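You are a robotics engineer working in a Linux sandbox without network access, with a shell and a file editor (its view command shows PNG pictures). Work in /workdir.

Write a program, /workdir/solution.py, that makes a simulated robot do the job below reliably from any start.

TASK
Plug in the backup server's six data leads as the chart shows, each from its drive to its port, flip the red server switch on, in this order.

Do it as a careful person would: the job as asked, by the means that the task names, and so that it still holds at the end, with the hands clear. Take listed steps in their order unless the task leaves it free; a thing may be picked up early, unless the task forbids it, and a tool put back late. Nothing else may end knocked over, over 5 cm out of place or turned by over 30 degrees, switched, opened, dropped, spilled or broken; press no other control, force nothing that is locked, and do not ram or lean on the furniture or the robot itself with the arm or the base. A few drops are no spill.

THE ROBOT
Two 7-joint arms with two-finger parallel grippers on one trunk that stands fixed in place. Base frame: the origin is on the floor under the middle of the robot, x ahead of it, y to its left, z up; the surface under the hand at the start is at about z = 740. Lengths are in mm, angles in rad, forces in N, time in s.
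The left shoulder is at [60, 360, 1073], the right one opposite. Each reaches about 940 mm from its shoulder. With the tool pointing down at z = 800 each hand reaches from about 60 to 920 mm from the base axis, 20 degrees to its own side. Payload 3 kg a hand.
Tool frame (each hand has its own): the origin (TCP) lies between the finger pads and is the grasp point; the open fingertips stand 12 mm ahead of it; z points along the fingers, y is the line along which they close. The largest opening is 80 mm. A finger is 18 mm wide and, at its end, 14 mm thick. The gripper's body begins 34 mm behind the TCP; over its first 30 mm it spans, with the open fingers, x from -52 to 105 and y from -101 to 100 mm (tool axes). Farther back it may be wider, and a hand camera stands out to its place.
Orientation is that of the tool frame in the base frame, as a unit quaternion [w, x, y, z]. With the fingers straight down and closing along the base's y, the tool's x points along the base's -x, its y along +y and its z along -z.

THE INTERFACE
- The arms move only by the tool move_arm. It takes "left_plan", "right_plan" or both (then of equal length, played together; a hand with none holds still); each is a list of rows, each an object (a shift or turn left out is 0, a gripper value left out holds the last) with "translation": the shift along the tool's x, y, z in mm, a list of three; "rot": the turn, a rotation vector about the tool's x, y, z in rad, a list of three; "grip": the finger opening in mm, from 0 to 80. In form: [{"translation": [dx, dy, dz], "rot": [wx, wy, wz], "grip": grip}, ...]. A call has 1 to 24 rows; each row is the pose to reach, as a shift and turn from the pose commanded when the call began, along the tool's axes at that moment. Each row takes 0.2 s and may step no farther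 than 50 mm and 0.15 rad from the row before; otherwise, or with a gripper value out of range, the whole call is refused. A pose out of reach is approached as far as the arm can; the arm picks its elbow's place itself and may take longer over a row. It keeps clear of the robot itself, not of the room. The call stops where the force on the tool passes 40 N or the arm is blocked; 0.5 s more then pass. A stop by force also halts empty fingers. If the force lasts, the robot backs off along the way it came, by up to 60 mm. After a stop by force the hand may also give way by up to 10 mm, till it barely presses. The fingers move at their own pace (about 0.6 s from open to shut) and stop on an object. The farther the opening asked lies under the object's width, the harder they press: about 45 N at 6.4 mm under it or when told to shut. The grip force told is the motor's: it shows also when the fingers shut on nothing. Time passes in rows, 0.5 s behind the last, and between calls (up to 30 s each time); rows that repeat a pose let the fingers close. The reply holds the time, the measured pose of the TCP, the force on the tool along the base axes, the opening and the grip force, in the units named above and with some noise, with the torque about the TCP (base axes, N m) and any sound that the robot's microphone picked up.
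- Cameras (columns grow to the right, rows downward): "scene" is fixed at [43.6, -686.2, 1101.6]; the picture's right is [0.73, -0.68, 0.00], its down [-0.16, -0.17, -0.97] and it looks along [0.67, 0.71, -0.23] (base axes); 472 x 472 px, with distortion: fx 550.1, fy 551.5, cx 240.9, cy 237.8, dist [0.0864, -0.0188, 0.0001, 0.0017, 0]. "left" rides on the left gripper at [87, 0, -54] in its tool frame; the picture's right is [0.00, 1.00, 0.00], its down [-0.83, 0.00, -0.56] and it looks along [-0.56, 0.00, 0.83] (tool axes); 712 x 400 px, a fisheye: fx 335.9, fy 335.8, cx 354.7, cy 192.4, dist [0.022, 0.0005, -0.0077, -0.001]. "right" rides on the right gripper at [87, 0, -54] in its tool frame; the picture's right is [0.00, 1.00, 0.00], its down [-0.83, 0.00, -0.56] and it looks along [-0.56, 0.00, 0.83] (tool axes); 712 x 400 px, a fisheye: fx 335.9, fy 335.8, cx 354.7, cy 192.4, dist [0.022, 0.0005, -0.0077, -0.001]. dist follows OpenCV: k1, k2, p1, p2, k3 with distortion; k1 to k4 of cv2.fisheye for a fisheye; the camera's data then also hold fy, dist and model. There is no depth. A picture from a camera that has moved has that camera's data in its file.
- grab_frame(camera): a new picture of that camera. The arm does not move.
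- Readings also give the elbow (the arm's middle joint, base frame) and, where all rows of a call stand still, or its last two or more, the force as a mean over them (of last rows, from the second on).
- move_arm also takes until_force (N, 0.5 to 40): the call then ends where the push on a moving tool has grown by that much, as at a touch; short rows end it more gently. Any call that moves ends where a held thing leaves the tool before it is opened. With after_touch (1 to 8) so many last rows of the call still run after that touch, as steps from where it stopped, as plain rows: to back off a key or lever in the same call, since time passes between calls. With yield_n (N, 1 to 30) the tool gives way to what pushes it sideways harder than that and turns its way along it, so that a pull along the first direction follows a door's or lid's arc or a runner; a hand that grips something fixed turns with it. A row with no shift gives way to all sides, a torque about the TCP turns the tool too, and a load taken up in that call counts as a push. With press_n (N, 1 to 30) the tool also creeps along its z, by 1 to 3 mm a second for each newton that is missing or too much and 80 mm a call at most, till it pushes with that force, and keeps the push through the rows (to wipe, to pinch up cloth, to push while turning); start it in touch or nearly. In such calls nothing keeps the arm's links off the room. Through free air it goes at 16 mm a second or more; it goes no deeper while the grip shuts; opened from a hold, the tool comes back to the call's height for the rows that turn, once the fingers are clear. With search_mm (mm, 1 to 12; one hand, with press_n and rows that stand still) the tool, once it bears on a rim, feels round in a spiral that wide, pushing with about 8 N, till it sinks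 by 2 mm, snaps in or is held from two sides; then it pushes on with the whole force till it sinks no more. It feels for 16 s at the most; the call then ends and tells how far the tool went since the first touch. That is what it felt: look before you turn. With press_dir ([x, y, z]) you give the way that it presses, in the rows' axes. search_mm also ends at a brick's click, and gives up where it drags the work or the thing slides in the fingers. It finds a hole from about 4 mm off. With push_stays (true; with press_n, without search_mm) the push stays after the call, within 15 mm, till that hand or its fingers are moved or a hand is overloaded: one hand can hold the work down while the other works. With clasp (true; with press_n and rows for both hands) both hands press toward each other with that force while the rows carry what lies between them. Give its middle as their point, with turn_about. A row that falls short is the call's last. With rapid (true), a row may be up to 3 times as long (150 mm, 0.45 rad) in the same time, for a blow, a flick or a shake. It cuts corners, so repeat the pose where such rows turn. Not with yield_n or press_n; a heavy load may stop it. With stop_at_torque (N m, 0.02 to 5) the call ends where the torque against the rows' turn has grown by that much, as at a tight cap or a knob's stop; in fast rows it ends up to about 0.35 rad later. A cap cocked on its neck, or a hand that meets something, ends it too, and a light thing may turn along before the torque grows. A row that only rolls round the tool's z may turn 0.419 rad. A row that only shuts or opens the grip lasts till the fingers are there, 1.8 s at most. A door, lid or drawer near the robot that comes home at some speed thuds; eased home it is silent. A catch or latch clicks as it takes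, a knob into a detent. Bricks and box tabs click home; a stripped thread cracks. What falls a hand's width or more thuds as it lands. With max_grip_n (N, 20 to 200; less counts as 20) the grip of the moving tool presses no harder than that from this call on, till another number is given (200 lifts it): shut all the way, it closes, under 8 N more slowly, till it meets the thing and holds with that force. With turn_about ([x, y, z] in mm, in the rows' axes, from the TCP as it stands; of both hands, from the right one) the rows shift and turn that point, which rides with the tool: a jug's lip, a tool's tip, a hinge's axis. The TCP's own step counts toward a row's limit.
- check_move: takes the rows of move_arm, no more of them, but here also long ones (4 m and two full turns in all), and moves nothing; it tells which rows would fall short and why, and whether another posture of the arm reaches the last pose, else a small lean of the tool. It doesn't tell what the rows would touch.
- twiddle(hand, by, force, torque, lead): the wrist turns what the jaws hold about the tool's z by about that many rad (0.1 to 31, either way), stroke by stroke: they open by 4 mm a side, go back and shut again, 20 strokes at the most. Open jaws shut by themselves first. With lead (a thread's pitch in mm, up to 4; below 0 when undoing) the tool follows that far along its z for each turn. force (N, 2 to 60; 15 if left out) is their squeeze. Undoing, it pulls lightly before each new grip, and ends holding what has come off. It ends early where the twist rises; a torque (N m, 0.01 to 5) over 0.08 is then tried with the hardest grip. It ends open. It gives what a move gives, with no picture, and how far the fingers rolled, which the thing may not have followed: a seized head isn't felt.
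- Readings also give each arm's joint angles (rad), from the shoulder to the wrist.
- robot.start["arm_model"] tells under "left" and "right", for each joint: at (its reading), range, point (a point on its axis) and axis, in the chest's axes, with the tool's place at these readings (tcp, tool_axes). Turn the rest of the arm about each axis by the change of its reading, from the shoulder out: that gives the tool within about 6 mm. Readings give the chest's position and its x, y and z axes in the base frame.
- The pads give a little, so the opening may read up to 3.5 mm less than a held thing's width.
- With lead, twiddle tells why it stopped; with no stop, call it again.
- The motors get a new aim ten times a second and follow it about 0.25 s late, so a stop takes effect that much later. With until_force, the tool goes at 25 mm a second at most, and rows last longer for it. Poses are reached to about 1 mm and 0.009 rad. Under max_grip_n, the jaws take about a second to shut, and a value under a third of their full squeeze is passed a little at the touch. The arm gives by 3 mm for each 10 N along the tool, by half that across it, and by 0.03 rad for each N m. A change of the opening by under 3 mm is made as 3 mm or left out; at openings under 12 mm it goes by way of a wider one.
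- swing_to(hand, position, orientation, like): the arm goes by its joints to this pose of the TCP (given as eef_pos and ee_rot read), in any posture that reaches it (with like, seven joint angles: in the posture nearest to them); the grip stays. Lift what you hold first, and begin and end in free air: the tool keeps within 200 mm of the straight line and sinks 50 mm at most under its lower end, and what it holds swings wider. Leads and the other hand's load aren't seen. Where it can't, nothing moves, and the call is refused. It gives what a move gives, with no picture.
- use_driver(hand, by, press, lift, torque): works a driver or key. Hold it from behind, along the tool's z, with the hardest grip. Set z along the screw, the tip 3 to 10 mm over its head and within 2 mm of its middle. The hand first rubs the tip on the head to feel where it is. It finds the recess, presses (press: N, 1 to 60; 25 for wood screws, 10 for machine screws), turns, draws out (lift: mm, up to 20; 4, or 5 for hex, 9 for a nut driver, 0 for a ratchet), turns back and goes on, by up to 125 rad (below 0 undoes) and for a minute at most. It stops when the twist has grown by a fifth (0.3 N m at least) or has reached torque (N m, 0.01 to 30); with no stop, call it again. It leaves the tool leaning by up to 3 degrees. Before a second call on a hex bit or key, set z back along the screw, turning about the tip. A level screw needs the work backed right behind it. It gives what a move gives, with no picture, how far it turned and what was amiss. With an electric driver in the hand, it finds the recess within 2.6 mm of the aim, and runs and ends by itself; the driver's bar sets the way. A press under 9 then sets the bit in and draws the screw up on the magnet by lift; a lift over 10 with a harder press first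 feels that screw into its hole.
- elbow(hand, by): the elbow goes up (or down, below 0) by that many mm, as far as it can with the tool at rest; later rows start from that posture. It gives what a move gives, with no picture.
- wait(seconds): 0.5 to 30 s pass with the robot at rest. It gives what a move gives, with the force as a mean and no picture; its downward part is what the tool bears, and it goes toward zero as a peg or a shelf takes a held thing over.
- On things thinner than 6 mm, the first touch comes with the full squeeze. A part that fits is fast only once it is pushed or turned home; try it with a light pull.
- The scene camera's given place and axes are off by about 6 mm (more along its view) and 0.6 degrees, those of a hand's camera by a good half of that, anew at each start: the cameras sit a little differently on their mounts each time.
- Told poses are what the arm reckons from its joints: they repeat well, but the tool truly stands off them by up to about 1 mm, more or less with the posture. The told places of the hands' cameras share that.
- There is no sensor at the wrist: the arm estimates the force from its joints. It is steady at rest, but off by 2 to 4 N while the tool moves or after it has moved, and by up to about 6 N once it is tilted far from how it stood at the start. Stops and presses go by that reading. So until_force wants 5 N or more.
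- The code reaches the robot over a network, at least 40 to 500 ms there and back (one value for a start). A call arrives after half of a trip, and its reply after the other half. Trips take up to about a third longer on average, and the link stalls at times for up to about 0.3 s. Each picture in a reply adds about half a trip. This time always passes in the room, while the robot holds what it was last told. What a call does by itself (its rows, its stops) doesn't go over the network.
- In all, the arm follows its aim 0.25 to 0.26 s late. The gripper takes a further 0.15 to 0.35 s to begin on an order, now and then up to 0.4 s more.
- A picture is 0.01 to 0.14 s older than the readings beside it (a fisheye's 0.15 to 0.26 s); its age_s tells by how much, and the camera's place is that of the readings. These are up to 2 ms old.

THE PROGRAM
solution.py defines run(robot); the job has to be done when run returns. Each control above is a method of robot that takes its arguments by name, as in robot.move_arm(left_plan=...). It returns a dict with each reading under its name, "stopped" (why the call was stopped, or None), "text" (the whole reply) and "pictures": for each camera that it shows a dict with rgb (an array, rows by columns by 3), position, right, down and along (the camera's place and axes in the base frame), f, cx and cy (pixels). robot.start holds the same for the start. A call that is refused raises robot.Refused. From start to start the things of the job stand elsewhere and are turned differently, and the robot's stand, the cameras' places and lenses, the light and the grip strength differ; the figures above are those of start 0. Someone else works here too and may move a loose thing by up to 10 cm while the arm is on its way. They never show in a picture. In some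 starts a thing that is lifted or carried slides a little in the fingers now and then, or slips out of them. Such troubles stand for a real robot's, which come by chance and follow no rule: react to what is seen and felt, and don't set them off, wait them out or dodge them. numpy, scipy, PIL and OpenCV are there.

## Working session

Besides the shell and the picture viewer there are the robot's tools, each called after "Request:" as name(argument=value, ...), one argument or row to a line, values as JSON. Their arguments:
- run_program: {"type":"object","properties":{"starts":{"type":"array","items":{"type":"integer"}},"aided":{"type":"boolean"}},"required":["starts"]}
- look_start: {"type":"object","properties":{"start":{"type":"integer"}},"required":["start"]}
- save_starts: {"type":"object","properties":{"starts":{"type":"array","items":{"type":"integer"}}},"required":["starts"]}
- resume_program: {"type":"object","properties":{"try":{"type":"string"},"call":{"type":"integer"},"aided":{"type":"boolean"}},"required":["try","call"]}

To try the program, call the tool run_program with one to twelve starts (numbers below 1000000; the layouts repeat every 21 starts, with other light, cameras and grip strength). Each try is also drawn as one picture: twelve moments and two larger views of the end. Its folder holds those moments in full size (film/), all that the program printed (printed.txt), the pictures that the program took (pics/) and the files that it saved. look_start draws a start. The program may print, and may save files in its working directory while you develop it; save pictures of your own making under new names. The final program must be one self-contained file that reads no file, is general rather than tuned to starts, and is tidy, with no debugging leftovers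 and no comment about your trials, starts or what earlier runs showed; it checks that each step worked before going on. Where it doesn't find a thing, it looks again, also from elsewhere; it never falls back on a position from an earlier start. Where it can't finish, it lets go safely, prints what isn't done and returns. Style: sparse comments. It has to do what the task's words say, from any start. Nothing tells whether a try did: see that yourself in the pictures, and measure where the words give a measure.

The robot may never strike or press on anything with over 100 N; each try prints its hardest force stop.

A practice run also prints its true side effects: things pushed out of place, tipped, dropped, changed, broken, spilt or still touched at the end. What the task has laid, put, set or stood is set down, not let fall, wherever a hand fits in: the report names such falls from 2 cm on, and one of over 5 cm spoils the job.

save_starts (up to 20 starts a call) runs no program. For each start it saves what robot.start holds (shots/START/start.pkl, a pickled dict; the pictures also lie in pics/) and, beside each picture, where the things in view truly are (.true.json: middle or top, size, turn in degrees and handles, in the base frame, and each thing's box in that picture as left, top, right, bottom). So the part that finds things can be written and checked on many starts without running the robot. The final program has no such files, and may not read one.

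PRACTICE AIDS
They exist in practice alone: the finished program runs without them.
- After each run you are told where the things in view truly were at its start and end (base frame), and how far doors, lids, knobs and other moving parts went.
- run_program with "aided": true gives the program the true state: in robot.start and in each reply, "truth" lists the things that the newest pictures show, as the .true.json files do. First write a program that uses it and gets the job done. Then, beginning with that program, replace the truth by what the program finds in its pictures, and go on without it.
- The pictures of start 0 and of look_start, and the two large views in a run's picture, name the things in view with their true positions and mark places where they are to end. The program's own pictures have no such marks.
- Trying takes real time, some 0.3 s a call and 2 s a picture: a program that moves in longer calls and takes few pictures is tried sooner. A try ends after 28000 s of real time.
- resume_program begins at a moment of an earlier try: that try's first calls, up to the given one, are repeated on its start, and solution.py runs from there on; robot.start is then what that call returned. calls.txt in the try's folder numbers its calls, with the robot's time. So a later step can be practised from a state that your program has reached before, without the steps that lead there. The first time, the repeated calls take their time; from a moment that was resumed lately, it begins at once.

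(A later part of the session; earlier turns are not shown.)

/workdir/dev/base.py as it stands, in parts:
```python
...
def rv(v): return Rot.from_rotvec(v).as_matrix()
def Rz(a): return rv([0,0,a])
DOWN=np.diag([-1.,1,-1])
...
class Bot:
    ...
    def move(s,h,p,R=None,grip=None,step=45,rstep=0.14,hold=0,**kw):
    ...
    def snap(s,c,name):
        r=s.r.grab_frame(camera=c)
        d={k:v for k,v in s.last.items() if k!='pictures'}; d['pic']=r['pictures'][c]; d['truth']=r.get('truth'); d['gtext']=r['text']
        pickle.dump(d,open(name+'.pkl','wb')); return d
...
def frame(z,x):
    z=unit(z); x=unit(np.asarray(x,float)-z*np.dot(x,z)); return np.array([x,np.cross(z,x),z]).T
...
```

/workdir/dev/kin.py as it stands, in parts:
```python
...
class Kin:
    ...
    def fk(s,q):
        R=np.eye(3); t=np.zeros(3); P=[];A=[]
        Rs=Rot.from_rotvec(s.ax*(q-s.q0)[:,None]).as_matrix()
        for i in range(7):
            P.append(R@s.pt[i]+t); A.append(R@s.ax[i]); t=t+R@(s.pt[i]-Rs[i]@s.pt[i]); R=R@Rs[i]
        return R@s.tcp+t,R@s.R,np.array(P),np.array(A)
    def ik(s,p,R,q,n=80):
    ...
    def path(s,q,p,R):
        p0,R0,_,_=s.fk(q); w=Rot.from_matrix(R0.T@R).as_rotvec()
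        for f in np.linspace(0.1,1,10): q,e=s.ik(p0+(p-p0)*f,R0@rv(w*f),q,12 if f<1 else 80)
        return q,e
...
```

```bash
cd /workdir; tail -26 runs/011_start17/calls.txt | head -8; ls runs/011_start17/film; python - <<'E'
import pickle
for n in ('h3','v0'):
    d=pickle.load(open(f'runs/011_start17/{n}.pkl','rb')); print(d['text'][:1500])
E
```

```text
55 83.4 s grab_frame
56 84.8 s move_arm
57 86.7 s move_arm
58 86.8 s grab_frame
59 90.3 s move_arm
60 90.4 s grab_frame
61 92.4 s move_arm
62 92.5 s grab_frame
00_31s.png
01_37s.png
02_50s.png
03_56s.png
04_61s.png
05_68s.png
06_79s.png
07_83s.png
08_90s.png
09_96s.png
10_112s.png
11_112s.png
time: 86.7
left_eef_pos: [426.9, 137.3, 1343.1]
left_ee_rot: [0.509, 0.493, 0.491, -0.507]
left_wrist_force: [-0.9, 1.2, -1.5]
left_torque: [-0.06, -0.25, 0.25]
left_grip_width: 0.0
left_grasp_force: 28.3
left_joint angles: [1.154, -0.911, -0.698, 2.461, 1.164, 0.845, -1.731]
left_elbow: [22.9, 574.1, 1316.9]
right_eef_pos: [420.2, -179.6, 1000.2]
right_ee_rot: [0.29, -0.645, 0.646, 0.288]
right_wrist_force: [-0.2, 0.1, -4.8]
right_torque: [0.19, -0.09, -0.08]
right_grip_width: 49.7
right_grasp_force: 0.1
right_joint angles: [0.925, -0.469, -0.703, 2.772, 0.866, 0.7, -1.997]
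right_elbow: [50.1, -460.9, 1383.0]
right joints allow a turn about the tool's z of: [4.189, -2.967]
chest position: [-0.2, -0.1, 1072.8]
chest axes: [[1.0, 0.0, 0.0], [0.0, 1.0, 0.0], [0.0, 0.0, 1.0]]
time: 90.3
left_eef_pos: [427.0, 137.4, 1343.1]
left_ee_rot: [0.509, 0.493, 0.491, -0.507]
left_wrist_force: [-0.5, 1.3, -1.8]
left_mean force: [-0.51, 1.14, -1.92]
left_torque: [-0.18, -0.15, 0.17]
left_grip_width: 0.0
left_grasp_force: 27.9
left_joint angles: [1.154, -0.909, -0.698, 2.461, 1.164, 0.845, -1.731]
left_elbow: [22.9, 574.1, 1316.9]
right_eef_pos: [453.4, -109.2, 787.2]
right_ee_rot: [0.001, 0.969, 0.005, -0.249]
right_wrist_force: [-0.5, 0.3, -0.3]
right_mean force: [-0.34, 0.4, -0.43]
right_torque: [-0.01, -0.16, 0.05]
right_grip_width: 49.7
right_grasp_force: 0.0
right_joint angles: [1.133, 0.625, -0.639, 2.121, 0.667, 1.103, -3.136]
right_elbow: [206.0, -164.9, 1291.0]
right joints allow a turn about the tool's z of: [5.411, -0.698]
chest position: [-0.1, -0.1, 1072.8]
chest axes: [[1.0, 0.0, 0.0], [0.0, 1.0, 0.0], [0.0, 0.0, 1.0]]
```

View /workdir/runs/011_start17/film.png

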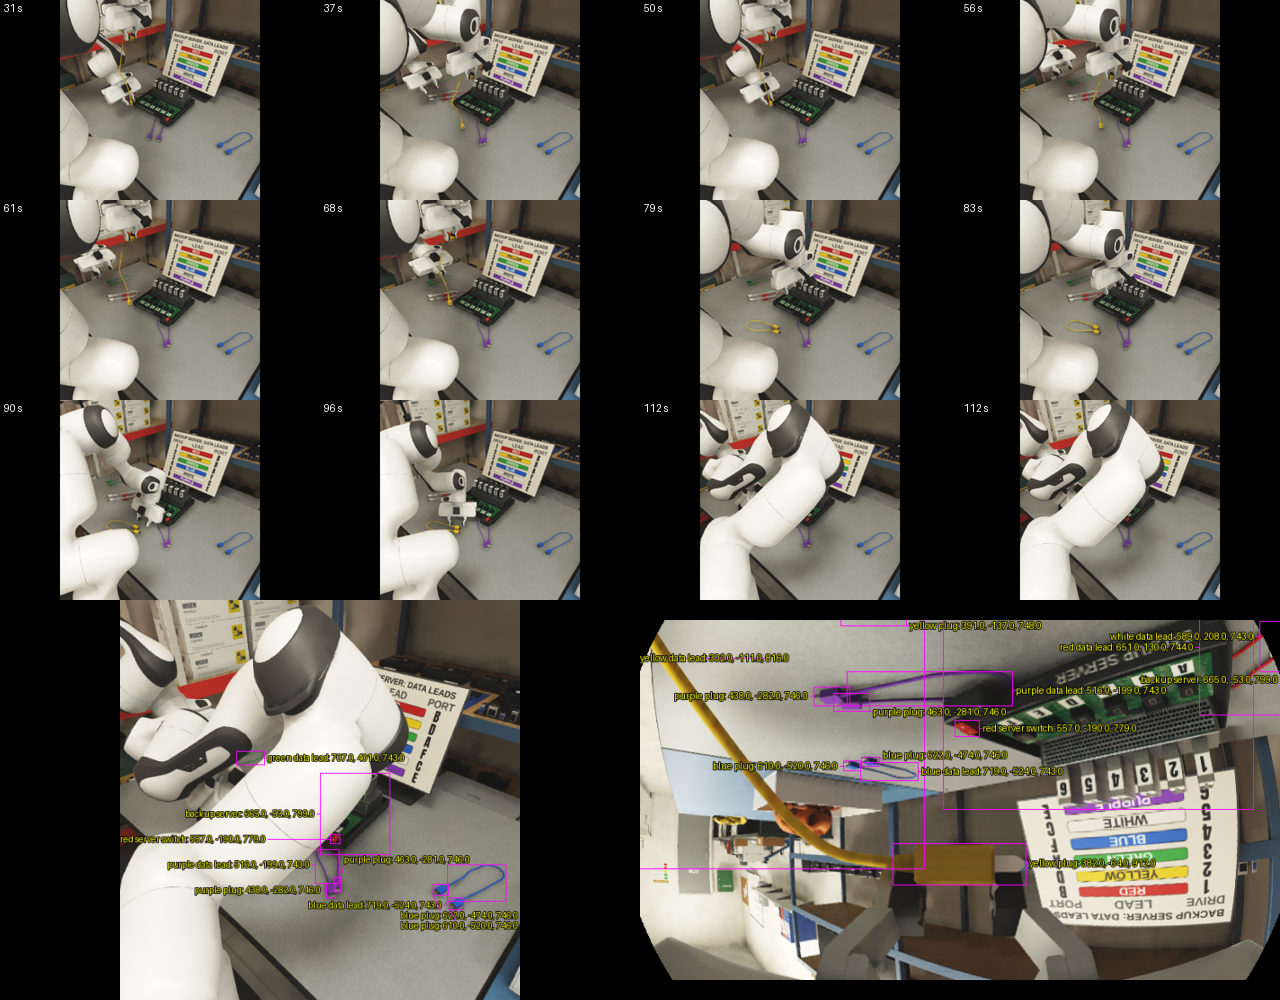

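```bash
cd /workdir; cat > dev/ex6.py <<'E'
def run(robot):
    b=Bot(robot); T=time.time()
    ph=np.radians(48); X,Y,Z=np.eye(3)
    def lean(side,ph=ph): return frame(-np.sin(ph)*side-np.cos(ph)*Z,side)
    def low(c,n):
        d=b.snap(c,n); ts=[t for t in d['truth'] if t['name']=='yellow plug']; t=min(ts,key=lambda t:t['centre'][2]); print(n,t['centre'],t['yaw'],t['tilt']); return np.array(t['centre'],float)
    t=[t for t in robot.start['truth'] if t['name']=='yellow plug'][0]
    ya=np.radians(t['yaw']-90); a=np.array([np.cos(ya),np.sin(ya),0]); c=np.array(t['centre'],float)-1.5*a
    R=frame([0,0,-1],a)
    b.move('left',[380,330,1000],lean(Y))
    b.move('right',c+[0,0,60],R,grip=36)
    b.move('right',c+[0,0,8],R,step=15)
    b.move('right',b.cmd['right'][0],R,grip=0,hold=4)
    b.move('right',c+[-60,0,200],R,step=25)
    b.move('right',[430,-200,1280],R,step=25)
    for k in range(3):
        b.move('left',[430,120,950],lean(Y),grip=50)
        b.move('right',[430,-100,1280],Rz(np.pi/2)@DOWN,step=25)
        if b.last['right_grip_width']<10: print('right lost'); return
        b.last=robot.wait(seconds=3)
        p=low('left',f'h{k}')
        g=p+Z*9.5+Y*3
        b.move('left',g+Y*40,step=20)
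        b.move('left',g,step=10,hold=2)
        b.move('left',g,grip=0,hold=5); print('grip',b.last['left_grip_width'],b.last['left_grasp_force'])
        b.move('right',[430,-200,1150],step=25)
        for j in range(3):
            b.move('left',[430,50,1170],lean(Y,np.radians(75)),step=25)
            if b.last['left_grip_width']<10: break
            b.move('left',g,lean(Y),step=25)
            if b.last['left_grip_width']<10: break
        print(k,j,b.last['left_grip_width']); b.snap('left',f'e{k}')
        b.move('left',g,lean(Y),step=25)
        b.move('right',[430,-100,1280],step=25)
        b.move('left',g,grip=50,hold=4)
    print('real',T%10000,time.time()-T)
E
cat dev/base.py dev/ex6.py > solution.py
```

```text
(no output)
```

Request:
run_program(
  starts=[0,2,3,17],
  aided=true,
)

```text
start 0: the program ran to its end; ended at 124 s after 60 calls; force stops 0; side effects: nas yellow lead a is still touched; nas yellow lead is still touched; picture: runs/012_start0/film.png
truly, at the start (base frame, mm): red data lead middle [552.0, 209.0, 743.0]; red plug middle [449.0, 239.0, 746.0], turned -98.0 degrees; red plug middle [442.0, 192.0, 746.0], turned -98.0 degrees; yellow data lead middle [603.0, -272.0, 743.0]; yellow plug middle [510.0, -216.0, 746.0], turned -112.0 degrees; yellow plug middle [493.0, -261.0, 746.0], turned -112.0 degrees; green data lead middle [682.0, 455.0, 744.0]; green plug middle [603.0, 533.0, 746.0], turned -125.0 degrees; green plug middle [587.0, 499.0, 746.0], turned -128.0 degrees; blue data lead middle [778.0, -306.0, 743.0]; blue plug middle [669.0, -317.0, 746.0], turned -71.0 degrees; blue plug middle [684.0, -363.0, 746.0], turned -71.0 degrees; white data lead middle [703.0, 378.0, 744.0]; white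 plug middle [597.0, 381.0, 746.0], turned -78.0 degrees; white plug middle [597.0, 341.0, 746.0], turned -84.0 degrees; purple data lead middle [582.0, -53.0, 743.0]
truly, at the end (base frame, mm): red data lead middle [552.0, 209.0, 743.0]; red plug middle [449.0, 239.0, 746.0], turned -98.0 degrees; red plug middle [442.0, 192.0, 746.0], turned -98.0 degrees; yellow data lead middle [417.0, -58.0, 1106.0]; yellow plug middle [429.0, -101.0, 1272.0], turned 0.0 degrees; yellow plug middle [422.0, -67.0, 922.0], turned -155.0 degrees; green data lead middle [682.0, 455.0, 744.0]; green plug middle [603.0, 533.0, 746.0], turned -125.0 degrees; green plug middle [587.0, 499.0, 746.0], turned -128.0 degrees; blue data lead middle [778.0, -306.0, 743.0]; blue plug middle [669.0, -317.0, 746.0], turned -71.0 degrees; blue plug middle [684.0, -363.0, 746.0], turned -71.0 degrees; white data lead middle [703.0, 378.0, 744.0]; white plug middle [597.0, 381.0, 746.0], turned -78.0 degrees; white plug middle [597.0, 341.0, 746.0], turned -84.0 degrees; purple data lead middle [582.0, -53.0, 743.0]
h0 [439.0, -39.0, 922.0] 176.0 6
grip 16.5 45.0
0 2 16.2
h1 [434.0, -40.0, 929.0] 180.0 28
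grip 15.8 45.2
1 2 2.6
h2 [429.0, -55.0, 912.0] -155.0 12
grip 19.1 45.2
2 2 19.1
real 7838.894335508347 231.59290266036987

start 2: the program ran to its end; ended at 124 s after 60 calls; force stops 0; side effects: nas yellow lead a is still touched; nas yellow lead is still touched; picture: runs/012_start2/film.png
truly, at the start (base frame, mm): red data lead middle [596.0, 181.0, 745.0]; red plug middle [487.0, 166.0, 746.0], turned -68.0 degrees; red plug middle [505.0, 121.0, 746.0], turned -69.0 degrees; yellow data lead middle [599.0, -449.0, 743.0]; yellow plug middle [506.0, -392.0, 746.0], turned -109.0 degrees; yellow plug middle [490.0, -437.0, 746.0], turned -109.0 degrees; green data lead middle [748.0, 328.0, 743.0]; green plug middle [640.0, 344.0, 746.0], turned -86.0 degrees; green plug middle [643.0, 296.0, 746.0], turned -86.0 degrees; blue data lead middle [657.0, -529.0, 743.0]; blue plug middle [550.0, -507.0, 746.0], turned -89.0 degrees; blue plug middle [550.0, -555.0, 746.0], turned -89.0 degrees; white data lead middle [628.0, 209.0, 743.0]; white plug middle [544.0, 279.0, 746.0], turned -116.0 degrees; white plug middle [522.0, 236.0, 746.0], turned -114.0 degrees; purple data lead middle [642.0, -323.0, 743.0]
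truly, at the end (base frame, mm): red data lead middle [596.0, 181.0, 745.0]; red plug middle [487.0, 166.0, 746.0], turned -68.0 degrees; red plug middle [505.0, 121.0, 746.0], turned -69.0 degrees; yellow data lead middle [425.0, -42.0, 1118.0]; yellow plug middle [430.0, -101.0, 1272.0], turned 0.0 degrees; yellow plug middle [435.0, -54.0, 939.0], turned 173.0 degrees; green data lead middle [748.0, 328.0, 743.0]; green plug middle [640.0, 344.0, 746.0], turned -86.0 degrees; green plug middle [643.0, 296.0, 746.0], turned -86.0 degrees; blue data lead middle [657.0, -529.0, 743.0]; blue plug middle [550.0, -507.0, 746.0], turned -89.0 degrees; blue plug middle [550.0, -555.0, 746.0], turned -89.0 degrees; white data lead middle [628.0, 209.0, 743.0]; white plug middle [544.0, 279.0, 746.0], turned -116.0 degrees; white plug middle [522.0, 236.0, 746.0], turned -114.0 degrees; purple data lead middle [642.0, -323.0, 743.0]
h0 [441.0, -38.0, 926.0] 171.0 4
grip 16.3 36.8
0 2 16.3
h1 [435.0, -39.0, 933.0] 175.0 28
grip 15.8 36.7
1 2 15.8
h2 [435.0, -40.0, 938.0] 176.0 37
grip 15.8 37.1
2 2 15.8
real 7836.6839594841 225.46042943000793

start 3: the program ran to its end; ended at 122 s after 60 calls; force stops 0; side effects: nas yellow lead a is still touched; nas yellow lead is still touched; picture: runs/012_start3/film.png
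truly, at the start (base frame, mm): red data lead middle [543.0, 94.0, 743.0]; red plug middle [435.0, 85.0, 746.0], turned -76.0 degrees; red plug middle [447.0, 39.0, 746.0], turned -76.0 degrees; yellow data lead middle [739.0, -409.0, 743.0]; yellow plug middle [636.0, -372.0, 746.0], turned -97.0 degrees; yellow plug middle [630.0, -420.0, 746.0], turned -97.0 degrees; green data lead middle [670.0, 424.0, 743.0]; green plug middle [570.0, 379.0, 746.0], turned -53.0 degrees; green plug middle [599.0, 341.0, 746.0], turned -53.0 degrees; blue data lead middle [517.0, -428.0, 743.0]; blue plug middle [413.0, -462.0, 746.0], turned -59.0 degrees; blue plug middle [438.0, -503.0, 746.0], turned -59.0 degrees; white data lead middle [725.0, 249.0, 743.0]; white plug middle [616.0, 250.0, 746.0], turned -78.0 degrees; white plug middle [625.0, 204.0, 746.0], turned -78.0 degrees; purple data lead middle [546.0, -273.0, 743.0]
truly, at the end (base frame, mm): red data lead middle [543.0, 94.0, 743.0]; red plug middle [435.0, 85.0, 746.0], turned -76.0 degrees; red plug middle [447.0, 39.0, 746.0], turned -76.0 degrees; yellow data lead middle [425.0, -44.0, 1118.0]; yellow plug middle [430.0, -103.0, 1272.0], turned 0.0 degrees; yellow plug middle [435.0, -55.0, 939.0], turned 173.0 degrees; green data lead middle [670.0, 424.0, 743.0]; green plug middle [570.0, 379.0, 746.0], turned -53.0 degrees; green plug middle [599.0, 341.0, 746.0], turned -53.0 degrees; blue data lead middle [517.0, -428.0, 743.0]; blue plug middle [413.0, -462.0, 746.0], turned -59.0 degrees; blue plug middle [438.0, -503.0, 746.0], turned -59.0 degrees; white data lead middle [725.0, 249.0, 743.0]; white plug middle [616.0, 250.0, 746.0], turned -78.0 degrees; white plug middle [625.0, 204.0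, 746.0], turned -78.0 degrees; purple data lead middle [546.0, -273.0, 743.0]
h0 [442.0, -40.0, 925.0] 171.0 4
grip 16.3 47.1
0 2 16.3
h1 [435.0, -40.0, 933.0] 175.0 28
grip 15.6 46.5
1 2 15.6
h2 [436.0, -41.0, 938.0] 176.0 37
grip 15.6 46.9
2 2 15.6
real 7838.75532078743 230.0144591331482

start 17: the program ran to its end; ended at 124 s after 60 calls; force stops 0; side effects: nas yellow lead a is still touched; nas yellow lead is still touched; picture: runs/012_start17/film.png
truly, at the start (base frame, mm): red data lead middle [651.0, 130.0, 744.0]; red plug middle [574.0, 208.0, 746.0], turned -124.0 degrees; red plug middle [548.0, 168.0, 746.0], turned -123.0 degrees; yellow data lead middle [708.0, -391.0, 743.0]; yellow plug middle [609.0, -345.0, 746.0], turned -102.0 degrees; yellow plug middle [599.0, -392.0, 746.0], turned -102.0 degrees; green data lead middle [707.0, 401.0, 743.0]; green plug middle [606.0, 442.0, 746.0], turned -99.0 degrees; green plug middle [598.0, 395.0, 746.0], turned -99.0 degrees; blue data lead middle [719.0, -524.0, 743.0]; blue plug middle [622.0, -474.0, 746.0], turned -105.0 degrees; blue plug middle [610.0, -520.0, 746.0], turned -105.0 degrees; white data lead middle [589.0, 208.0, 743.0]; white plug middle [502.0, 274.0, 746.0], turned -115.0 degrees; white plug middle [482.0, 230.0, 746.0], turned -115.0 degrees; purple data lead middle [531.0, -152.0, 743.0]
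truly, at the end (base frame, mm): red data lead middle [651.0, 130.0, 744.0]; red plug middle [548.0, 168.0, 746.0], turned -123.0 degrees; yellow data lead middle [425.0, -43.0, 1118.0]; yellow plug middle [429.0, -102.0, 1272.0], turned 0.0 degrees; yellow plug middle [435.0, -55.0, 938.0], turned 173.0 degrees; green data lead middle [707.0, 401.0, 743.0]; green plug middle [606.0, 442.0, 746.0], turned -99.0 degrees; green plug middle [598.0, 395.0, 746.0], turned -99.0 degrees; blue data lead middle [719.0, -524.0, 743.0]; blue plug middle [622.0, -474.0, 746.0], turned -105.0 degrees; blue plug middle [610.0, -520.0, 746.0], turned -105.0 degrees; white data lead middle [589.0, 208.0, 743.0]; white plug middle [502.0, 274.0, 746.0], turned -115.0 degrees; white plug middle [482.0, 230.0, 746.0], turned -115.0 degrees; purple data lead middle [531.0, -152.0, 743.0]; purple plug middle [427.0, -186.0, 746.0], turned -59.0 degrees
h0 [440.0, -38.0, 925.0] 172.0 4
grip 16.2 40.9
0 2 16.2
h1 [434.0, -39.0, 933.0] 176.0 28
grip 15.8 41.4
1 2 15.8
h2 [435.0, -41.0, 937.0] 177.0 37
grip 15.7 41.1
2 2 15.7
real 7837.802635669708 224.19226026535034
```

```bash
cd /workdir; python - <<'E'
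import pickle,numpy as np
np.set_printoptions(precision=2,suppress=True,linewidth=150)
st=pickle.load(open('shots/17/start.pkl','rb'))
for h in('left','right'):
    m=st['arm_model'][h]
    for k,v in m.items(): print(h,k,np.array(v).round(2).tolist())
print([k for k in st]); print({k:v for k,v in st['pictures']['left'].items() if k!='rgb'})
E
```

```text
left at [0.11, -0.24, 0.1, 2.31, 0.03, 1.07, 0.19]
left range [[-2.86, 2.86], [-1.73, 1.73], [-2.86, 2.86], [0.1, 3.04], [-2.86, 2.86], [-0.58, 3.12], [-3.65, 2.08]]
left point [[60.0, 360.0, 0.0], [60.0, 360.0, 0.0], [-15.9, 368.1, 306.6], [62.4, 351.5, 326.5], [431.7, 278.2, 214.6], [431.7, 278.2, 214.6], [518.2, 261.6, 107.7]]
left axis [[0.0, 0.0, -1.0], [0.11, 0.99, 0.0], [0.24, -0.03, -0.97], [0.2, 0.98, 0.02], [-0.86, 0.17, 0.48], [0.19, 0.98, 0.0], [-0.0, -0.0, 1.0]]Traceback (most recent call last):
  File "<stdin>", line 6, in <module>
numpy._core._exceptions._UFuncOutputCastingError: Cannot cast ufunc 'multiply' output from dtype('float64') to dtype('bool') with casting rule 'same_kind'
```

```bash
cd /workdir; python - <<'E'
import sys; sys.path.insert(0,'dev')
from kin import *
np.set_printoptions(precision=2,suppress=True,linewidth=150)
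st=pickle.load(open('shots/17/start.pkl','rb'))
print({k:v for k,v in st['arm_model']['right'].items()})
print([k for k in st]); print({k:v for k,v in st['pictures']['left'].items() if k!='rgb'})
K={h:Kin(st['arm_model'][h],np.array(st['chest position'])) for h in('left','right')}
def att(az,lean): return Rz(az)@rv([0,-lean,0])@DOWN
print(att(0,.8)[:,2],att(0,.8)[:,0])
for h,s in (('right',1),('left',-1)):
  for p,ln in (([430,0,960],.8),([430,0,1300],0),([430,0,1280],1.2),([600,-400*s,760],0)):
    print(h,p,ln)
    for sg in (1,-1):
        q,e=K[h].path(K[h].q0,np.array(p,float),att(0,ln))
        for az in range(0,181,30):
            q,e=K[h].path(q,np.array(p,float),att(np.radians(az*sg*s),ln)); print('   ',az*sg,round(e),q)
E
```

```text
{'at': [0.28047, -0.15725, 0.09093, 2.20383, 0.01606, 1.09415, 0.36338], 'range': [[-2.86234, 2.86234], [-1.72788, 1.72788], [-2.86234, 2.86234], [0.10472, 3.03687], [-2.86234, 2.86234], [-0.57596, 3.12414], [-3.64774, 2.07694]], 'point': [[60.0, -360.0, 0.0], [60.0, -360.0, 0.0], [12.5, -373.7, 312.1], [88.4, -344.0, 325.0], [442.3, -208.2, 222.2], [442.3, -208.2, 222.2], [524.5, -176.9, 115.2]], 'axis': [[0.0, 0.0, 1.0], [-0.2768, 0.9609, 0.0], [-0.1505, -0.0433, 0.9877], [-0.3619, 0.9321, -0.0142], [0.8307, 0.3155, -0.4586], [-0.3551, 0.9348, 0.0], [0.0002, 0.0001, -1.0]], 'slides': [False, False, False, False, False, False, False], 'tcp': [524.6, -176.9, 15.2], 'tool_axes': [[-1.0, 0.0004, -0.0002], [0.0004, 1.0, 0.0001], [0.0002, 0.0001, -1.0]]}
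['stopped', 'text', 'time', 'left_eef_pos', 'left_ee_rot', 'left_wrist_force', 'left_torque', 'left_grip_width', 'left_grasp_force', 'left_joint angles', 'left_elbow', 'right_eef_pos', 'right_ee_rot', 'right_wrist_force', 'right_torque', 'right_grip_width', 'right_grasp_force', 'right_joint angles', 'right_elbow', 'chest position', 'chest axes', 'pictures', 'arm_model']
{'position': array([ 432.1,  261.6, 1134.3]), 'right': array([ 0.,  1., -0.]), 'down': array([0.83, 0.  , 0.56]), 'along': array([ 0.56, -0.  , -0.83]), 'f': 335.9, 'cx': 354.7, 'cy': 192.4, 'fy': 335.8, 'dist': array([ 0.02,  0.  , -0.01, -0.  ]), 'model': 'fisheye', 'age_s': 0.228}
[ 0.72  0.   -0.7 ] [-0.7   0.   -0.72]
right [430, 0, 960] 0.8
    0 22 [ 0.06 -0.01  0.78  2.49 -1.47  0.56  2.05]
    30 2 [-0.87  0.25  1.56  2.48 -2.09  0.34  2.05]
    60 0 [-0.74  0.5   1.32  2.34 -2.46  0.02  1.77]
    90 0 [-0.48  0.64  1.05  2.06 -2.68 -0.43  1.55]
    120 143 [-0.21  0.79  0.86  1.69 -2.83 -0.55  1.36]
    150 387 [ 0.08  0.86  0.58  1.2  -2.83 -0.55  1.07]
    180 651 [ 0.3   0.81  0.27  0.74 -2.83 -0.55  0.7 ]
    0 22 [ 0.06 -0.01  0.78  2.49 -1.47  0.56  2.05]
    -30 59 [ 0.74  0.11  0.25  2.32 -1.06  1.    2.05]
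    -60 0 [ 2.09  0.61 -1.19  2.11 -0.2   1.11  2.05]
    -90 0 [ 1.98  1.01 -1.31  1.81  0.31  1.56  2.05]
    -120 0 [ 1.77  1.62 -1.75  1.52  0.93  2.24  2.05]
    -150 140 [ 1.55  1.7  -2.    1.47  1.33  2.65  2.05]
    -180 285 [ 1.55  1.7  -1.88  1.65  1.57  2.68  2.05]
right [430, 0, 1300] 0
    0 0 [ 0.43 -0.1   0.31  1.59  0.03  1.65  0.75]
    30 0 [ 0.45 -0.1   0.29  1.59  0.03  1.65  0.23]
    60 0 [ 0.48 -0.1   0.27  1.59  0.03  1.65 -0.3 ]
    90 0 [ 0.5  -0.1   0.25  1.59  0.03  1.65 -0.82]
    120 0 [ 0.52 -0.1   0.24  1.59  0.02  1.65 -1.34]
    150 0 [ 0.54 -0.1   0.22  1.59  0.02  1.65 -1.86]
    180 0 [ 0.56 -0.1   0.2   1.59  0.02  1.65 -2.38]
    0 0 [ 0.43 -0.1   0.31  1.59  0.03  1.65  0.75]
    -30 0 [ 0.41 -0.1   0.33  1.59  0.03  1.65  1.27]
    -60 0 [ 0.39 -0.1   0.35  1.59  0.04  1.65  1.79]
    -90 0 [-0.74 -0.41  1.19  1.57  0.39  1.72  2.05]
    -120 3 [-1.48 -1.31  0.76  1.46  1.3   2.38  2.05]
    -150 148 [-1.71 -1.47  0.53  1.45  1.57  2.61  2.05]
    -180 305 [-1.71 -1.47  0.53  1.45  1.57  2.61  2.05]
right [430, 0, 1280] 1.2
    0 0 [-0.03 -0.72  0.76  2.39 -0.71  0.47  1.34]
    30 0 [ 0.28 -0.57  0.33  2.52 -0.79 -0.04  0.97]
    60 0 [ 1.52 -0.67 -0.81  2.51 -0.8  -0.02  0.29]
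    90 0 [ 2.07 -1.29 -1.1   2.38 -0.69  0.5  -0.36]
    120 0 [ 2.34 -1.53 -1.08  2.08 -0.47  1.06 -0.8 ]
    150 0 [ 2.63 -1.53 -1.07  1.65 -0.29  1.63 -1.06]
    180 53 [ 2.83 -1.07 -1.54  1.1   0.16  2.24 -1.55]
    0 0 [-0.03 -0.72  0.76  2.39 -0.71  0.47  1.34]
    -30 0 [-0.33 -0.7   1.12  2.09 -0.6   1.09  1.53]
    -60 0 [-0.83 -0.76  1.49  1.67 -0.44  1.65  1.62]
    -90 0 [-1.36 -0.97  1.66  1.11 -0.25  2.23  1.62]
    -120 51 [-2.16 -1.19  2.2   0.13 -0.37  3.09  1.76]
    -150 88 [-2.27 -1.18  1.77  0.13  0.11  3.09  1.96]
    -180 571 [-2.08 -0.83  1.87  0.93  1.57  2.93  2.05]
right [600, -400, 760] 0
    0 0 [-0.01  0.56 -0.05  2.21  0.08  0.37 -0.13]
    30 0 [-0.12  0.56  0.04  2.21 -0.06  0.37 -0.55]
    60 0 [-0.24  0.57  0.14  2.21 -0.21  0.38 -0.97]
    90 0 [-0.35  0.58  0.24  2.2  -0.34  0.39 -1.4 ]
    120 0 [-0.46  0.6   0.33  2.19 -0.48  0.42 -1.83]
    150 0 [-0.56  0.63  0.43  2.18 -0.6   0.45 -2.27]
    180 0 [-0.66  0.66  0.52  2.17 -0.71  0.49 -2.72]
    0 0 [-0.01  0.56 -0.05  2.21  0.08  0.37 -0.13]
    -30 0 [ 0.1   0.57 -0.15  2.21  0.22  0.38  0.29]
    -60 0 [ 0.21  0.59 -0.25  2.2   0.36  0.39  0.72]
    -90 0 [ 0.32  0.61 -0.34  2.19  0.49  0.42  1.15]
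    -120 0 [ 0.43  0.63 -0.44  2.18  0.61  0.45  1.59]
    -150 0 [ 0.52  0.67 -0.53  2.16  0.73  0.49  2.04]
    -180 59 [ 1.16  1.39 -1.25  2.09  1.57  1.2   2.05]
left [430, 0, 960] 0.8
    0 0 [-0.71 -0.35  1.51  2.52 -1.18  0.26  2.  ]
    30 0 [-0.96 -0.68  1.56  2.64 -0.86 -0.55  1.34]
    60 10 [-2.07 -0.17  2.56  2.61 -0.95 -0.55  0.53]
    90 147 [-2.58 -0.34  2.83  2.23 -1.78 -0.55  0.82]
    120 335 [-2.69 -0.49  2.83  1.82 -2.26 -0.55  0.87]
    150 521 [-2.68 -0.61  2.83  1.32 -2.55 -0.55  0.74]
    180 699 [-2.57 -0.68  2.83  0.82 -2.68 -0.55  0.5 ]
    0 0 [-0.71 -0.35  1.51  2.52 -1.18  0.26  2.  ]
    -30 0 [-0.88 -0.36  1.81  2.37 -0.7   0.74  2.02]
    -60 0 [-1.05 -0.61  1.95  2.11 -0.2   1.11  2.05]
    -90 0 [-1.16 -1.01  1.83  1.81  0.31  1.56  2.05]
    -120 0 [-1.37 -1.62  1.39  1.52  0.93  2.24  2.05]
    -150 140 [-1.6  -1.7   1.14  1.47  1.33  2.65  2.05]
    -180 285 [-1.59 -1.7   1.26  1.65  1.57  2.68  2.05]
left [430, 0, 1300] 0
    0 0 [ 0.3  -0.11  0.43  1.59  0.05  1.65  0.74]
    30 0 [ 0.32 -0.11  0.41  1.59  0.04  1.65  0.22]
    60 0 [ 0.35 -0.1   0.39  1.59  0.04  1.65 -0.31]
    90 0 [ 0.37 -0.1   0.37  1.59  0.04  1.65 -0.83]
    120 0 [ 0.39 -0.1   0.35  1.59  0.04  1.65 -1.35]
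    150 0 [ 0.42 -0.1   0.33  1.59  0.03  1.65 -1.87]
    180 0 [ 0.44 -0.1   0.31  1.59  0.03  1.65 -2.39]
    0 0 [ 0.3  -0.11  0.43  1.59  0.05  1.65  0.74]
    -30 0 [ 0.28 -0.11  0.46  1.59  0.05  1.65  1.26]
    -60 0 [ 0.25 -0.11  0.48  1.59  0.05  1.65  1.78]
    -90 0 [-0.74 -0.41  1.19  1.57  0.39  1.72  2.05]
    -120 3 [-1.48 -1.31  0.76  1.46  1.3   2.38  2.05]
    -150 148 [-1.71 -1.47  0.53  1.45  1.57  2.61  2.05]
    -180 305 [-1.71 -1.47  0.53  1.46  1.57  2.61  2.05]
left [430, 0, 1280] 1.2
    0 0 [-0.19 -0.85  0.88  2.42 -0.39  0.39  1.12]
    30 0 [ 0.23 -0.6   0.42  2.56 -0.48 -0.07  0.71]
    60 0 [ 1.48 -0.66 -0.75  2.54 -0.59 -0.04  0.12]
    90 0 [ 2.03 -1.22 -1.09  2.39 -0.56  0.46 -0.45]
    120 0 [ 2.3  -1.47 -1.1   2.09 -0.39  1.04 -0.85]
    150 0 [ 2.61 -1.47 -1.11  1.66 -0.24  1.62 -1.1 ]
    180 53 [ 2.83 -1.07 -1.54  1.1   0.16  2.24 -1.55]
    0 0 [-0.19 -0.85  0.88  2.42 -0.39  0.39  1.12]
    -30 0 [-0.48 -0.93  1.14  2.11 -0.31  0.98  1.34]
    -60 0 [-0.87 -1.    1.36  1.69 -0.22  1.58  1.46]
    -90 0 [-1.36 -1.1   1.5   1.12 -0.13  2.2   1.52]
    -120 43 [-2.16 -1.19  2.14  0.13 -0.34  3.08  1.73]
    -150 98 [-1.44 -0.88  1.62  1.56  0.21  2.67  2.05]
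    -180 570 [-2.08 -0.83  1.87  0.93  1.57  2.94  2.05]
left [600, 400, 760] 0
    0 0 [-0.06  0.56 -0.01  2.21  0.01  0.37 -0.08]
    30 0 [-0.18  0.57  0.09  2.21 -0.13  0.37 -0.5 ]
    60 0 [-0.29  0.58  0.18  2.2  -0.27  0.38 -0.93]
    90 0 [-0.4   0.59  0.28  2.19 -0.41  0.4  -1.36]
    120 0 [-0.51  0.62  0.38  2.18 -0.54  0.43 -1.79]
    150 0 [-0.61  0.65  0.47  2.17 -0.65  0.46 -2.24]
    180 0 [-0.7   0.68  0.56  2.16 -0.76  0.5  -2.69]
    0 0 [-0.06  0.56 -0.01  2.21  0.01  0.37 -0.08]
    -30 0 [ 0.05  0.57 -0.11  2.21  0.16  0.37  0.34]
    -60 0 [ 0.16  0.58 -0.2   2.2   0.3   0.39  0.76]
    -90 0 [ 0.27  0.6  -0.3   2.19  0.43  0.41  1.19]
    -120 0 [ 0.38  0.62 -0.39  2.18  0.56  0.44  1.63]
    -150 0 [ 0.52  0.67 -0.52  2.16  0.72  0.49  2.05]
    -180 59 [ 1.16  1.39 -1.25  2.09  1.57  1.2   2.05]
```

```bash
cd /workdir; cat > dev/k2.py <<'E'
import sys; sys.path.insert(0,'dev')
from kin import *
np.set_printoptions(precision=2,suppress=True,linewidth=170)
st=pickle.load(open('shots/17/start.pkl','rb'))
K={h:Kin(st['arm_model'][h],np.array(st['chest position'])) for h in('left','right')}
def att(az,lean): return Rz(az)@rv([0,-lean,0])@DOWN
rng=np.random.default_rng(0)
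def sols(h,p,R,n=60):
    k=K[h]; out=[]
    for i in range(n):
        q=np.array([rng.uniform(-1.5,2),rng.uniform(-.8,1),rng.uniform(-1.5,1.5),2,rng.uniform(-2,2),rng.uniform(-.5,1.5),rng.uniform(-3,2)])
        q,e=k.ik(np.array(p,float),R,q,40)
        if e<1:
            P=k.fk(q)[2]; m=np.minimum(q-k.rng[:,0],k.rng[:,1]-q).min(); out.append(np.r_[q,m,P[3]])
    out=np.array(out); return out[np.argsort(out[:,8+1])] if len(out) else out
if __name__=='__main__':
  for nm,p,R in (('port near',[620,-60,800],att(0,.82)),('air',[430,0,960],att(0,.82)),('air side',[430,0,960],att(1.57,.82)),('drive',[760,-80,880],att(1.57,.82))):
    s=sols('right',p,R); print(nm); print(s[(s[:,7]>.15)&(s[:,10]>1000)])
E
python dev/k2.py
```

```text
port near
[[   1.01    0.74   -0.56    1.9    -2.14    0.15   -3.47    0.18  236.92 -158.55 1259.16]
 [   1.07    0.77   -0.62    1.89   -2.17    0.12   -3.41    0.24  231.21 -148.91 1253.74]
 [   1.16    0.83   -0.72    1.85   -2.25    0.05   -3.25    0.4   219.8  -129.99 1240.64]
 [   1.2     0.87   -0.77    1.83   -2.32    0.02   -3.13    0.52  213.5  -119.78 1232.  ]
 [  -1.96   -0.89    2.64    2.13    0.66   -0.42    0.27    0.15  208.14 -106.14 1214.93]
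 [   1.19    0.9    -0.53    2.14    0.62   -0.42    0.31    0.16  205.66 -104.19 1214.05]
 [   1.28    0.93   -0.66    2.18    0.39   -0.39    0.59    0.19  191.62  -93.49 1207.92]
 [   1.29    0.94   -0.67    2.18    0.36   -0.39    0.62    0.19  190.55  -92.62 1207.24]
 [   1.3     0.95   -0.69    2.18    0.32   -0.38    0.67    0.19  188.55  -91.15 1206.23]
 [   1.32    0.96   -0.72    2.19    0.26   -0.38    0.74    0.2   185.76  -88.86 1204.25]
 [  -1.82   -0.96    2.42    2.19    0.25   -0.38    0.74    0.2   185.59  -88.76 1204.13]
 [  -1.75   -1.01    2.28    2.2    -0.06   -0.37    1.09    0.2   174.64  -79.46 1194.24]
 [   1.41    1.04   -0.91    2.19   -0.18   -0.38    1.22    0.2   170.98  -75.96 1189.48]
 [   1.41    1.04   -0.91    2.19   -0.19   -0.38    1.23    0.2   170.7   -75.77 1189.28]
 [   1.42    1.05   -0.92    2.19   -0.21   -0.38    1.26    0.2   170.02  -74.99 1188.01]
 [  -1.68   -1.12    2.1     2.16   -0.51   -0.4     1.59    0.18  162.17  -66.43 1172.66]
 [   1.5     1.14   -0.85    1.81    2.37    0.     -1.17    0.49  143.67  -55.55 1156.  ]
 [  -1.56   -1.21    2.22    1.87    2.22    0.08   -0.93    0.52  122.39  -46.01 1136.92]
 [   1.72    1.38   -1.05    1.93    2.11    0.24   -0.64    0.34   84.48  -34.91 1091.21]
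 [   1.81    1.54   -1.14    1.97    2.1     0.38   -0.48    0.18   58.18  -34.51 1046.74]]
air
[[  -0.7    -0.65    1.55    2.61   -0.49    0.04    1.51    0.42  -33.57 -174.16 1324.52]
 [  -0.7    -0.66    1.56    2.62   -0.45    0.04    1.47    0.42  -35.63 -172.75 1322.7 ]
 [  -0.69   -0.71    1.62    2.64   -0.08    0.02    1.19    0.4   -49.89 -163.38 1309.28]
 [  -0.69   -0.71    1.62    2.64   -0.08    0.02    1.19    0.4   -49.93 -163.34 1309.23]
 [  -0.69   -0.73    1.65    2.64    0.08    0.02    1.07    0.4   -55.57 -159.45 1303.19]
 [  -0.68   -0.74    1.66    2.64    0.15    0.02    1.01    0.4   -57.92 -157.79 1300.54]
 [  -0.68   -0.75    1.67    2.63    0.21    0.02    0.96    0.4   -60.   -156.26 1298.07]
 [  -0.68   -0.78    1.7     2.62    0.39    0.03    0.83    0.41  -65.89 -151.96 1290.81]
 [   2.46    0.86   -1.39    2.58    0.77    0.08    0.53    0.4   -82.48 -140.34 1268.04]
 [  -0.68   -0.89    1.76    2.57    0.87    0.1     0.46    0.47  -87.99 -137.06 1260.03]
 [  -0.68   -0.9     1.76    2.56    0.89    0.11    0.44    0.47  -89.6  -136.08 1257.56]
 [  -0.67   -0.96    1.77    2.54    1.05    0.16    0.33    0.5  -101.06 -130.05 1239.67]
 [  -0.66   -0.99    1.76    2.53    1.09    0.19    0.3     0.5  -105.33 -128.12 1232.67]
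 [  -0.65   -1.08    1.75    2.52    1.22    0.26    0.22    0.52 -119.2  -122.49 1207.47]
 [  -0.59   -1.49    1.68    2.49    1.53    0.62    0.11    0.24 -155.54 -115.24 1090.32]]
air side
[[  -0.96    1.15    1.41    2.51   -1.24    0.33   -0.25    0.53  295.26 -554.83 1188.38]
 [   2.19   -1.1    -1.74    2.51   -1.18    0.29   -0.28    0.52  293.23 -548.12 1202.76]
 [  -0.95    1.09    1.4     2.52   -1.17    0.28   -0.29    0.52  292.81 -546.97 1205.12]
 [  -0.95    1.08    1.4     2.52   -1.16    0.27   -0.3     0.52  292.27 -545.53 1208.06]
 [  -0.93    0.93    1.39    2.56   -0.88    0.15   -0.48    0.48  281.94 -521.79 1249.52]
 [  -0.93    0.89    1.39    2.57   -0.79    0.12   -0.56    0.46  278.49 -515.34 1259.34]
 [   2.22   -0.85   -1.74    2.59   -0.65    0.1    -0.66    0.45  274.09 -507.85 1270.22]
 [   2.22   -0.85   -1.73    2.59   -0.64    0.09   -0.67    0.45  273.7  -507.32 1271.04]
 [  -0.92    0.82    1.42    2.6    -0.51    0.08   -0.77    0.43  269.69 -500.94 1279.75]
 [   2.22   -0.81   -1.71    2.61   -0.47    0.07   -0.8     0.43  268.59 -499.25 1282.02]
 [   2.22   -0.79   -1.69    2.62   -0.36    0.06   -0.88    0.42  265.52 -494.89 1287.83]
 [   2.22   -0.78   -1.69    2.62   -0.31    0.06   -0.92    0.42  264.18 -492.7  1290.45]
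 [   2.22   -0.77   -1.68    2.62   -0.26    0.06   -0.96    0.41  262.91 -490.77 1292.79]
 [   2.22   -0.77   -1.67    2.62   -0.24    0.05   -0.97    0.41  262.4  -490.06 1293.69]
 [   2.22   -0.76   -1.66    2.63   -0.16    0.05   -1.03    0.41  260.34 -486.94 1297.34]
 [  -0.92    0.75    1.49    2.63   -0.11    0.05   -1.07    0.41  259.22 -485.27 1299.25]
 [  -0.92    0.74    1.51    2.63   -0.01    0.05   -1.15    0.41  256.5  -481.13 1303.83]
 [   2.23   -0.73   -1.63    2.63    0.03    0.05   -1.18    0.41  255.52 -479.61 1305.47]
 [  -0.92    0.72    1.52    2.63    0.08    0.05   -1.21    0.41  254.33 -477.81 1307.36]
 [   2.23   -0.7    -1.6     2.63    0.19    0.05   -1.3     0.41  251.3  -473.04 1312.17]
 [   2.23   -0.69   -1.58    2.62    0.28    0.06   -1.37    0.42  248.94 -469.15 1315.82]
 [   2.23   -0.66   -1.56    2.61    0.43    0.07   -1.49    0.43  244.54 -462.08 1322.19]
 [   2.24   -0.65   -1.55    2.61    0.5     0.08   -1.54    0.43  242.12 -458.34 1325.44]
 [   2.25   -0.57   -1.52    2.57    0.8     0.13   -1.77    0.47  228.78 -438.56 1341.15]
 [   2.25   -0.49   -1.52    2.54    0.98    0.18   -1.9     0.49  215.8  -421.21 1353.24]
 [  -0.9     0.16    1.61    2.49    1.38    0.47   -2.12    0.55  152.8  -344.87 1385.55]
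 [   2.11   -0.02   -1.43    2.48    1.46    0.59   -2.15    0.55  127.01 -313.25 1389.01]
 [   1.64   -0.     -0.96    2.48    1.47    0.6    -2.15    0.55  123.93 -309.3  1389.04]
 [   1.41   -0.     -0.73    2.48    1.48    0.6    -2.15    0.55  123.67 -308.99 1389.05]
 [   1.26   -0.     -0.58    2.48    1.48    0.6    -2.15    0.55  123.53 -308.86 1389.05]
 [   1.15   -0.     -0.47    2.48    1.48    0.6    -2.15    0.55  123.48 -308.75 1389.04]
 [   0.98   -0.     -0.3     2.48    1.48    0.6    -2.15    0.55  123.39 -308.63 1389.04]
 [   0.58   -0.      0.1     2.48    1.48    0.61   -2.15    0.55  123.19 -308.38 1389.04]
 [   0.39   -0.      0.3     2.48    1.48    0.61   -2.15    0.55  123.09 -308.27 1389.04]
 [   0.33   -0.      0.36    2.48    1.48    0.61   -2.15    0.55  123.06 -308.23 1389.04]
 [   0.33   -0.      0.35    2.48    1.48    0.61   -2.15    0.55  123.07 -308.23 1389.04]
 [   0.14   -0.      0.55    2.48    1.48    0.61   -2.15    0.55  122.96 -308.09 1389.03]
 [   0.02   -0.      0.66    2.48    1.48    0.61   -2.15    0.55  122.86 -307.99 1389.03]
 [  -0.07   -0.      0.76    2.48    1.48    0.61   -2.15    0.55  122.77 -307.9  1389.04]
 [  -0.25   -0.      0.93    2.48    1.48    0.61   -2.15    0.55  122.57 -307.66 1389.03]
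 [  -0.46   -0.01    1.15    2.48    1.48    0.61   -2.15    0.55  122.13 -307.14 1389.03]]
drive
[[  -0.61    1.5     1.32    1.46   -0.72    0.82   -1.13    0.23  365.04 -476.55 1075.11]
 [  -0.61    1.49    1.31    1.46   -0.7     0.81   -1.13    0.24  365.27 -475.86 1078.06]
 [  -0.61    1.48    1.3     1.46   -0.69    0.81   -1.14    0.25  365.45 -475.23 1080.73]
 [   2.59   -1.32   -1.99    1.48   -0.41    0.73   -1.28    0.27  366.88 -461.04 1120.29]
 [   2.6    -1.29   -2.01    1.48   -0.36    0.72   -1.3     0.26  366.9  -457.98 1126.23]
 [  -0.53    1.26    1.1     1.49   -0.3     0.71   -1.34    0.47  366.78 -453.66 1134.02]
 [   2.62   -1.24   -2.06    1.49   -0.27    0.71   -1.35    0.24  366.72 -451.49 1137.52]
 [  -0.45    1.13    0.96    1.5    -0.03    0.69   -1.48    0.6   365.26 -431.37 1164.22]
 [  -0.44    1.13    0.96    1.49   -0.02    0.69   -1.49    0.6   365.23 -431.   1164.6 ]
 [  -0.23    0.94    0.64    1.48    0.46    0.74   -1.75    0.79  357.82 -378.42 1205.43]
 [  -0.18    0.91    0.57    1.47    0.54    0.76   -1.79    0.81  355.87 -367.43 1210.76]
 [  -0.16    0.91    0.55    1.47    0.56    0.77   -1.8     0.82  355.38 -364.6  1211.93]
 [  -0.12    0.89    0.49    1.46    0.63    0.79   -1.83    0.84  353.6  -355.17 1215.64]
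 [  -0.09    0.88    0.45    1.46    0.67    0.8    -1.85    0.85  352.47 -349.29 1217.62]
 [  -0.03    0.86    0.37    1.45    0.74    0.83   -1.88    0.87  350.34 -338.65 1220.68]
 [   0.17    0.83    0.09    1.43    0.97    0.93   -1.97    0.9   342.59 -302.4  1225.92]
 [   0.2     0.83    0.06    1.43    1.      0.94   -1.98    0.9   341.6  -298.06 1226.04]
 [   0.24    0.83    0.      1.43    1.04    0.97   -1.99    0.9   340.03 -291.16 1225.97]
 [   0.4     0.84   -0.22    1.42    1.19    1.06   -2.03    0.89  333.59 -263.99 1222.95]
 [   0.43    0.85   -0.26    1.42    1.22    1.07   -2.04    0.88  332.37 -259.41 1222.17]
 [   0.48    0.86   -0.34    1.41    1.27    1.11   -2.05    0.87  330.22 -250.32 1219.66]
 [   0.5     0.87   -0.37    1.41    1.3     1.12   -2.05    0.86  329.14 -246.15 1218.45]
 [   0.52    0.87   -0.4     1.41    1.32    1.14   -2.05    0.85  328.32 -242.91 1217.4 ]
 [   0.6     0.91   -0.52    1.41    1.4     1.2    -2.06    0.82  324.43 -228.02 1211.61]
 [  -2.52   -0.92    2.58    1.4     1.43    1.21   -2.07    0.28  323.37 -223.76 1209.42]
 [   0.66    0.93   -0.6     1.4     1.46    1.24   -2.07    0.8   321.81 -218.02 1206.61]
 [   0.66    0.94   -0.62    1.4     1.47    1.24   -2.07    0.79  321.44 -216.73 1205.96]
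 [   0.7     0.96   -0.68    1.4     1.51    1.28   -2.07    0.77  319.36 -209.15 1201.57]
 [   0.7     0.96   -0.68    1.4     1.52    1.28   -2.07    0.77  319.43 -208.95 1201.19]
 [   0.71    0.97   -0.69    1.4     1.52    1.28   -2.07    0.76  319.04 -207.49 1200.26]
 [   0.79    1.03   -0.83    1.4     1.63    1.36   -2.07    0.7   314.47 -191.07 1188.17]
 [  -2.28   -1.11    2.17    1.41    1.75    1.45   -2.06    0.58  309.5  -174.11 1171.7 ]
 [  -2.19   -1.26    1.96    1.42    1.94    1.59   -2.03    0.47  302.29 -151.7  1139.78]
 [   0.96    1.28   -1.21    1.42    1.98    1.61   -2.02    0.44  301.32 -148.76 1133.98]]
```

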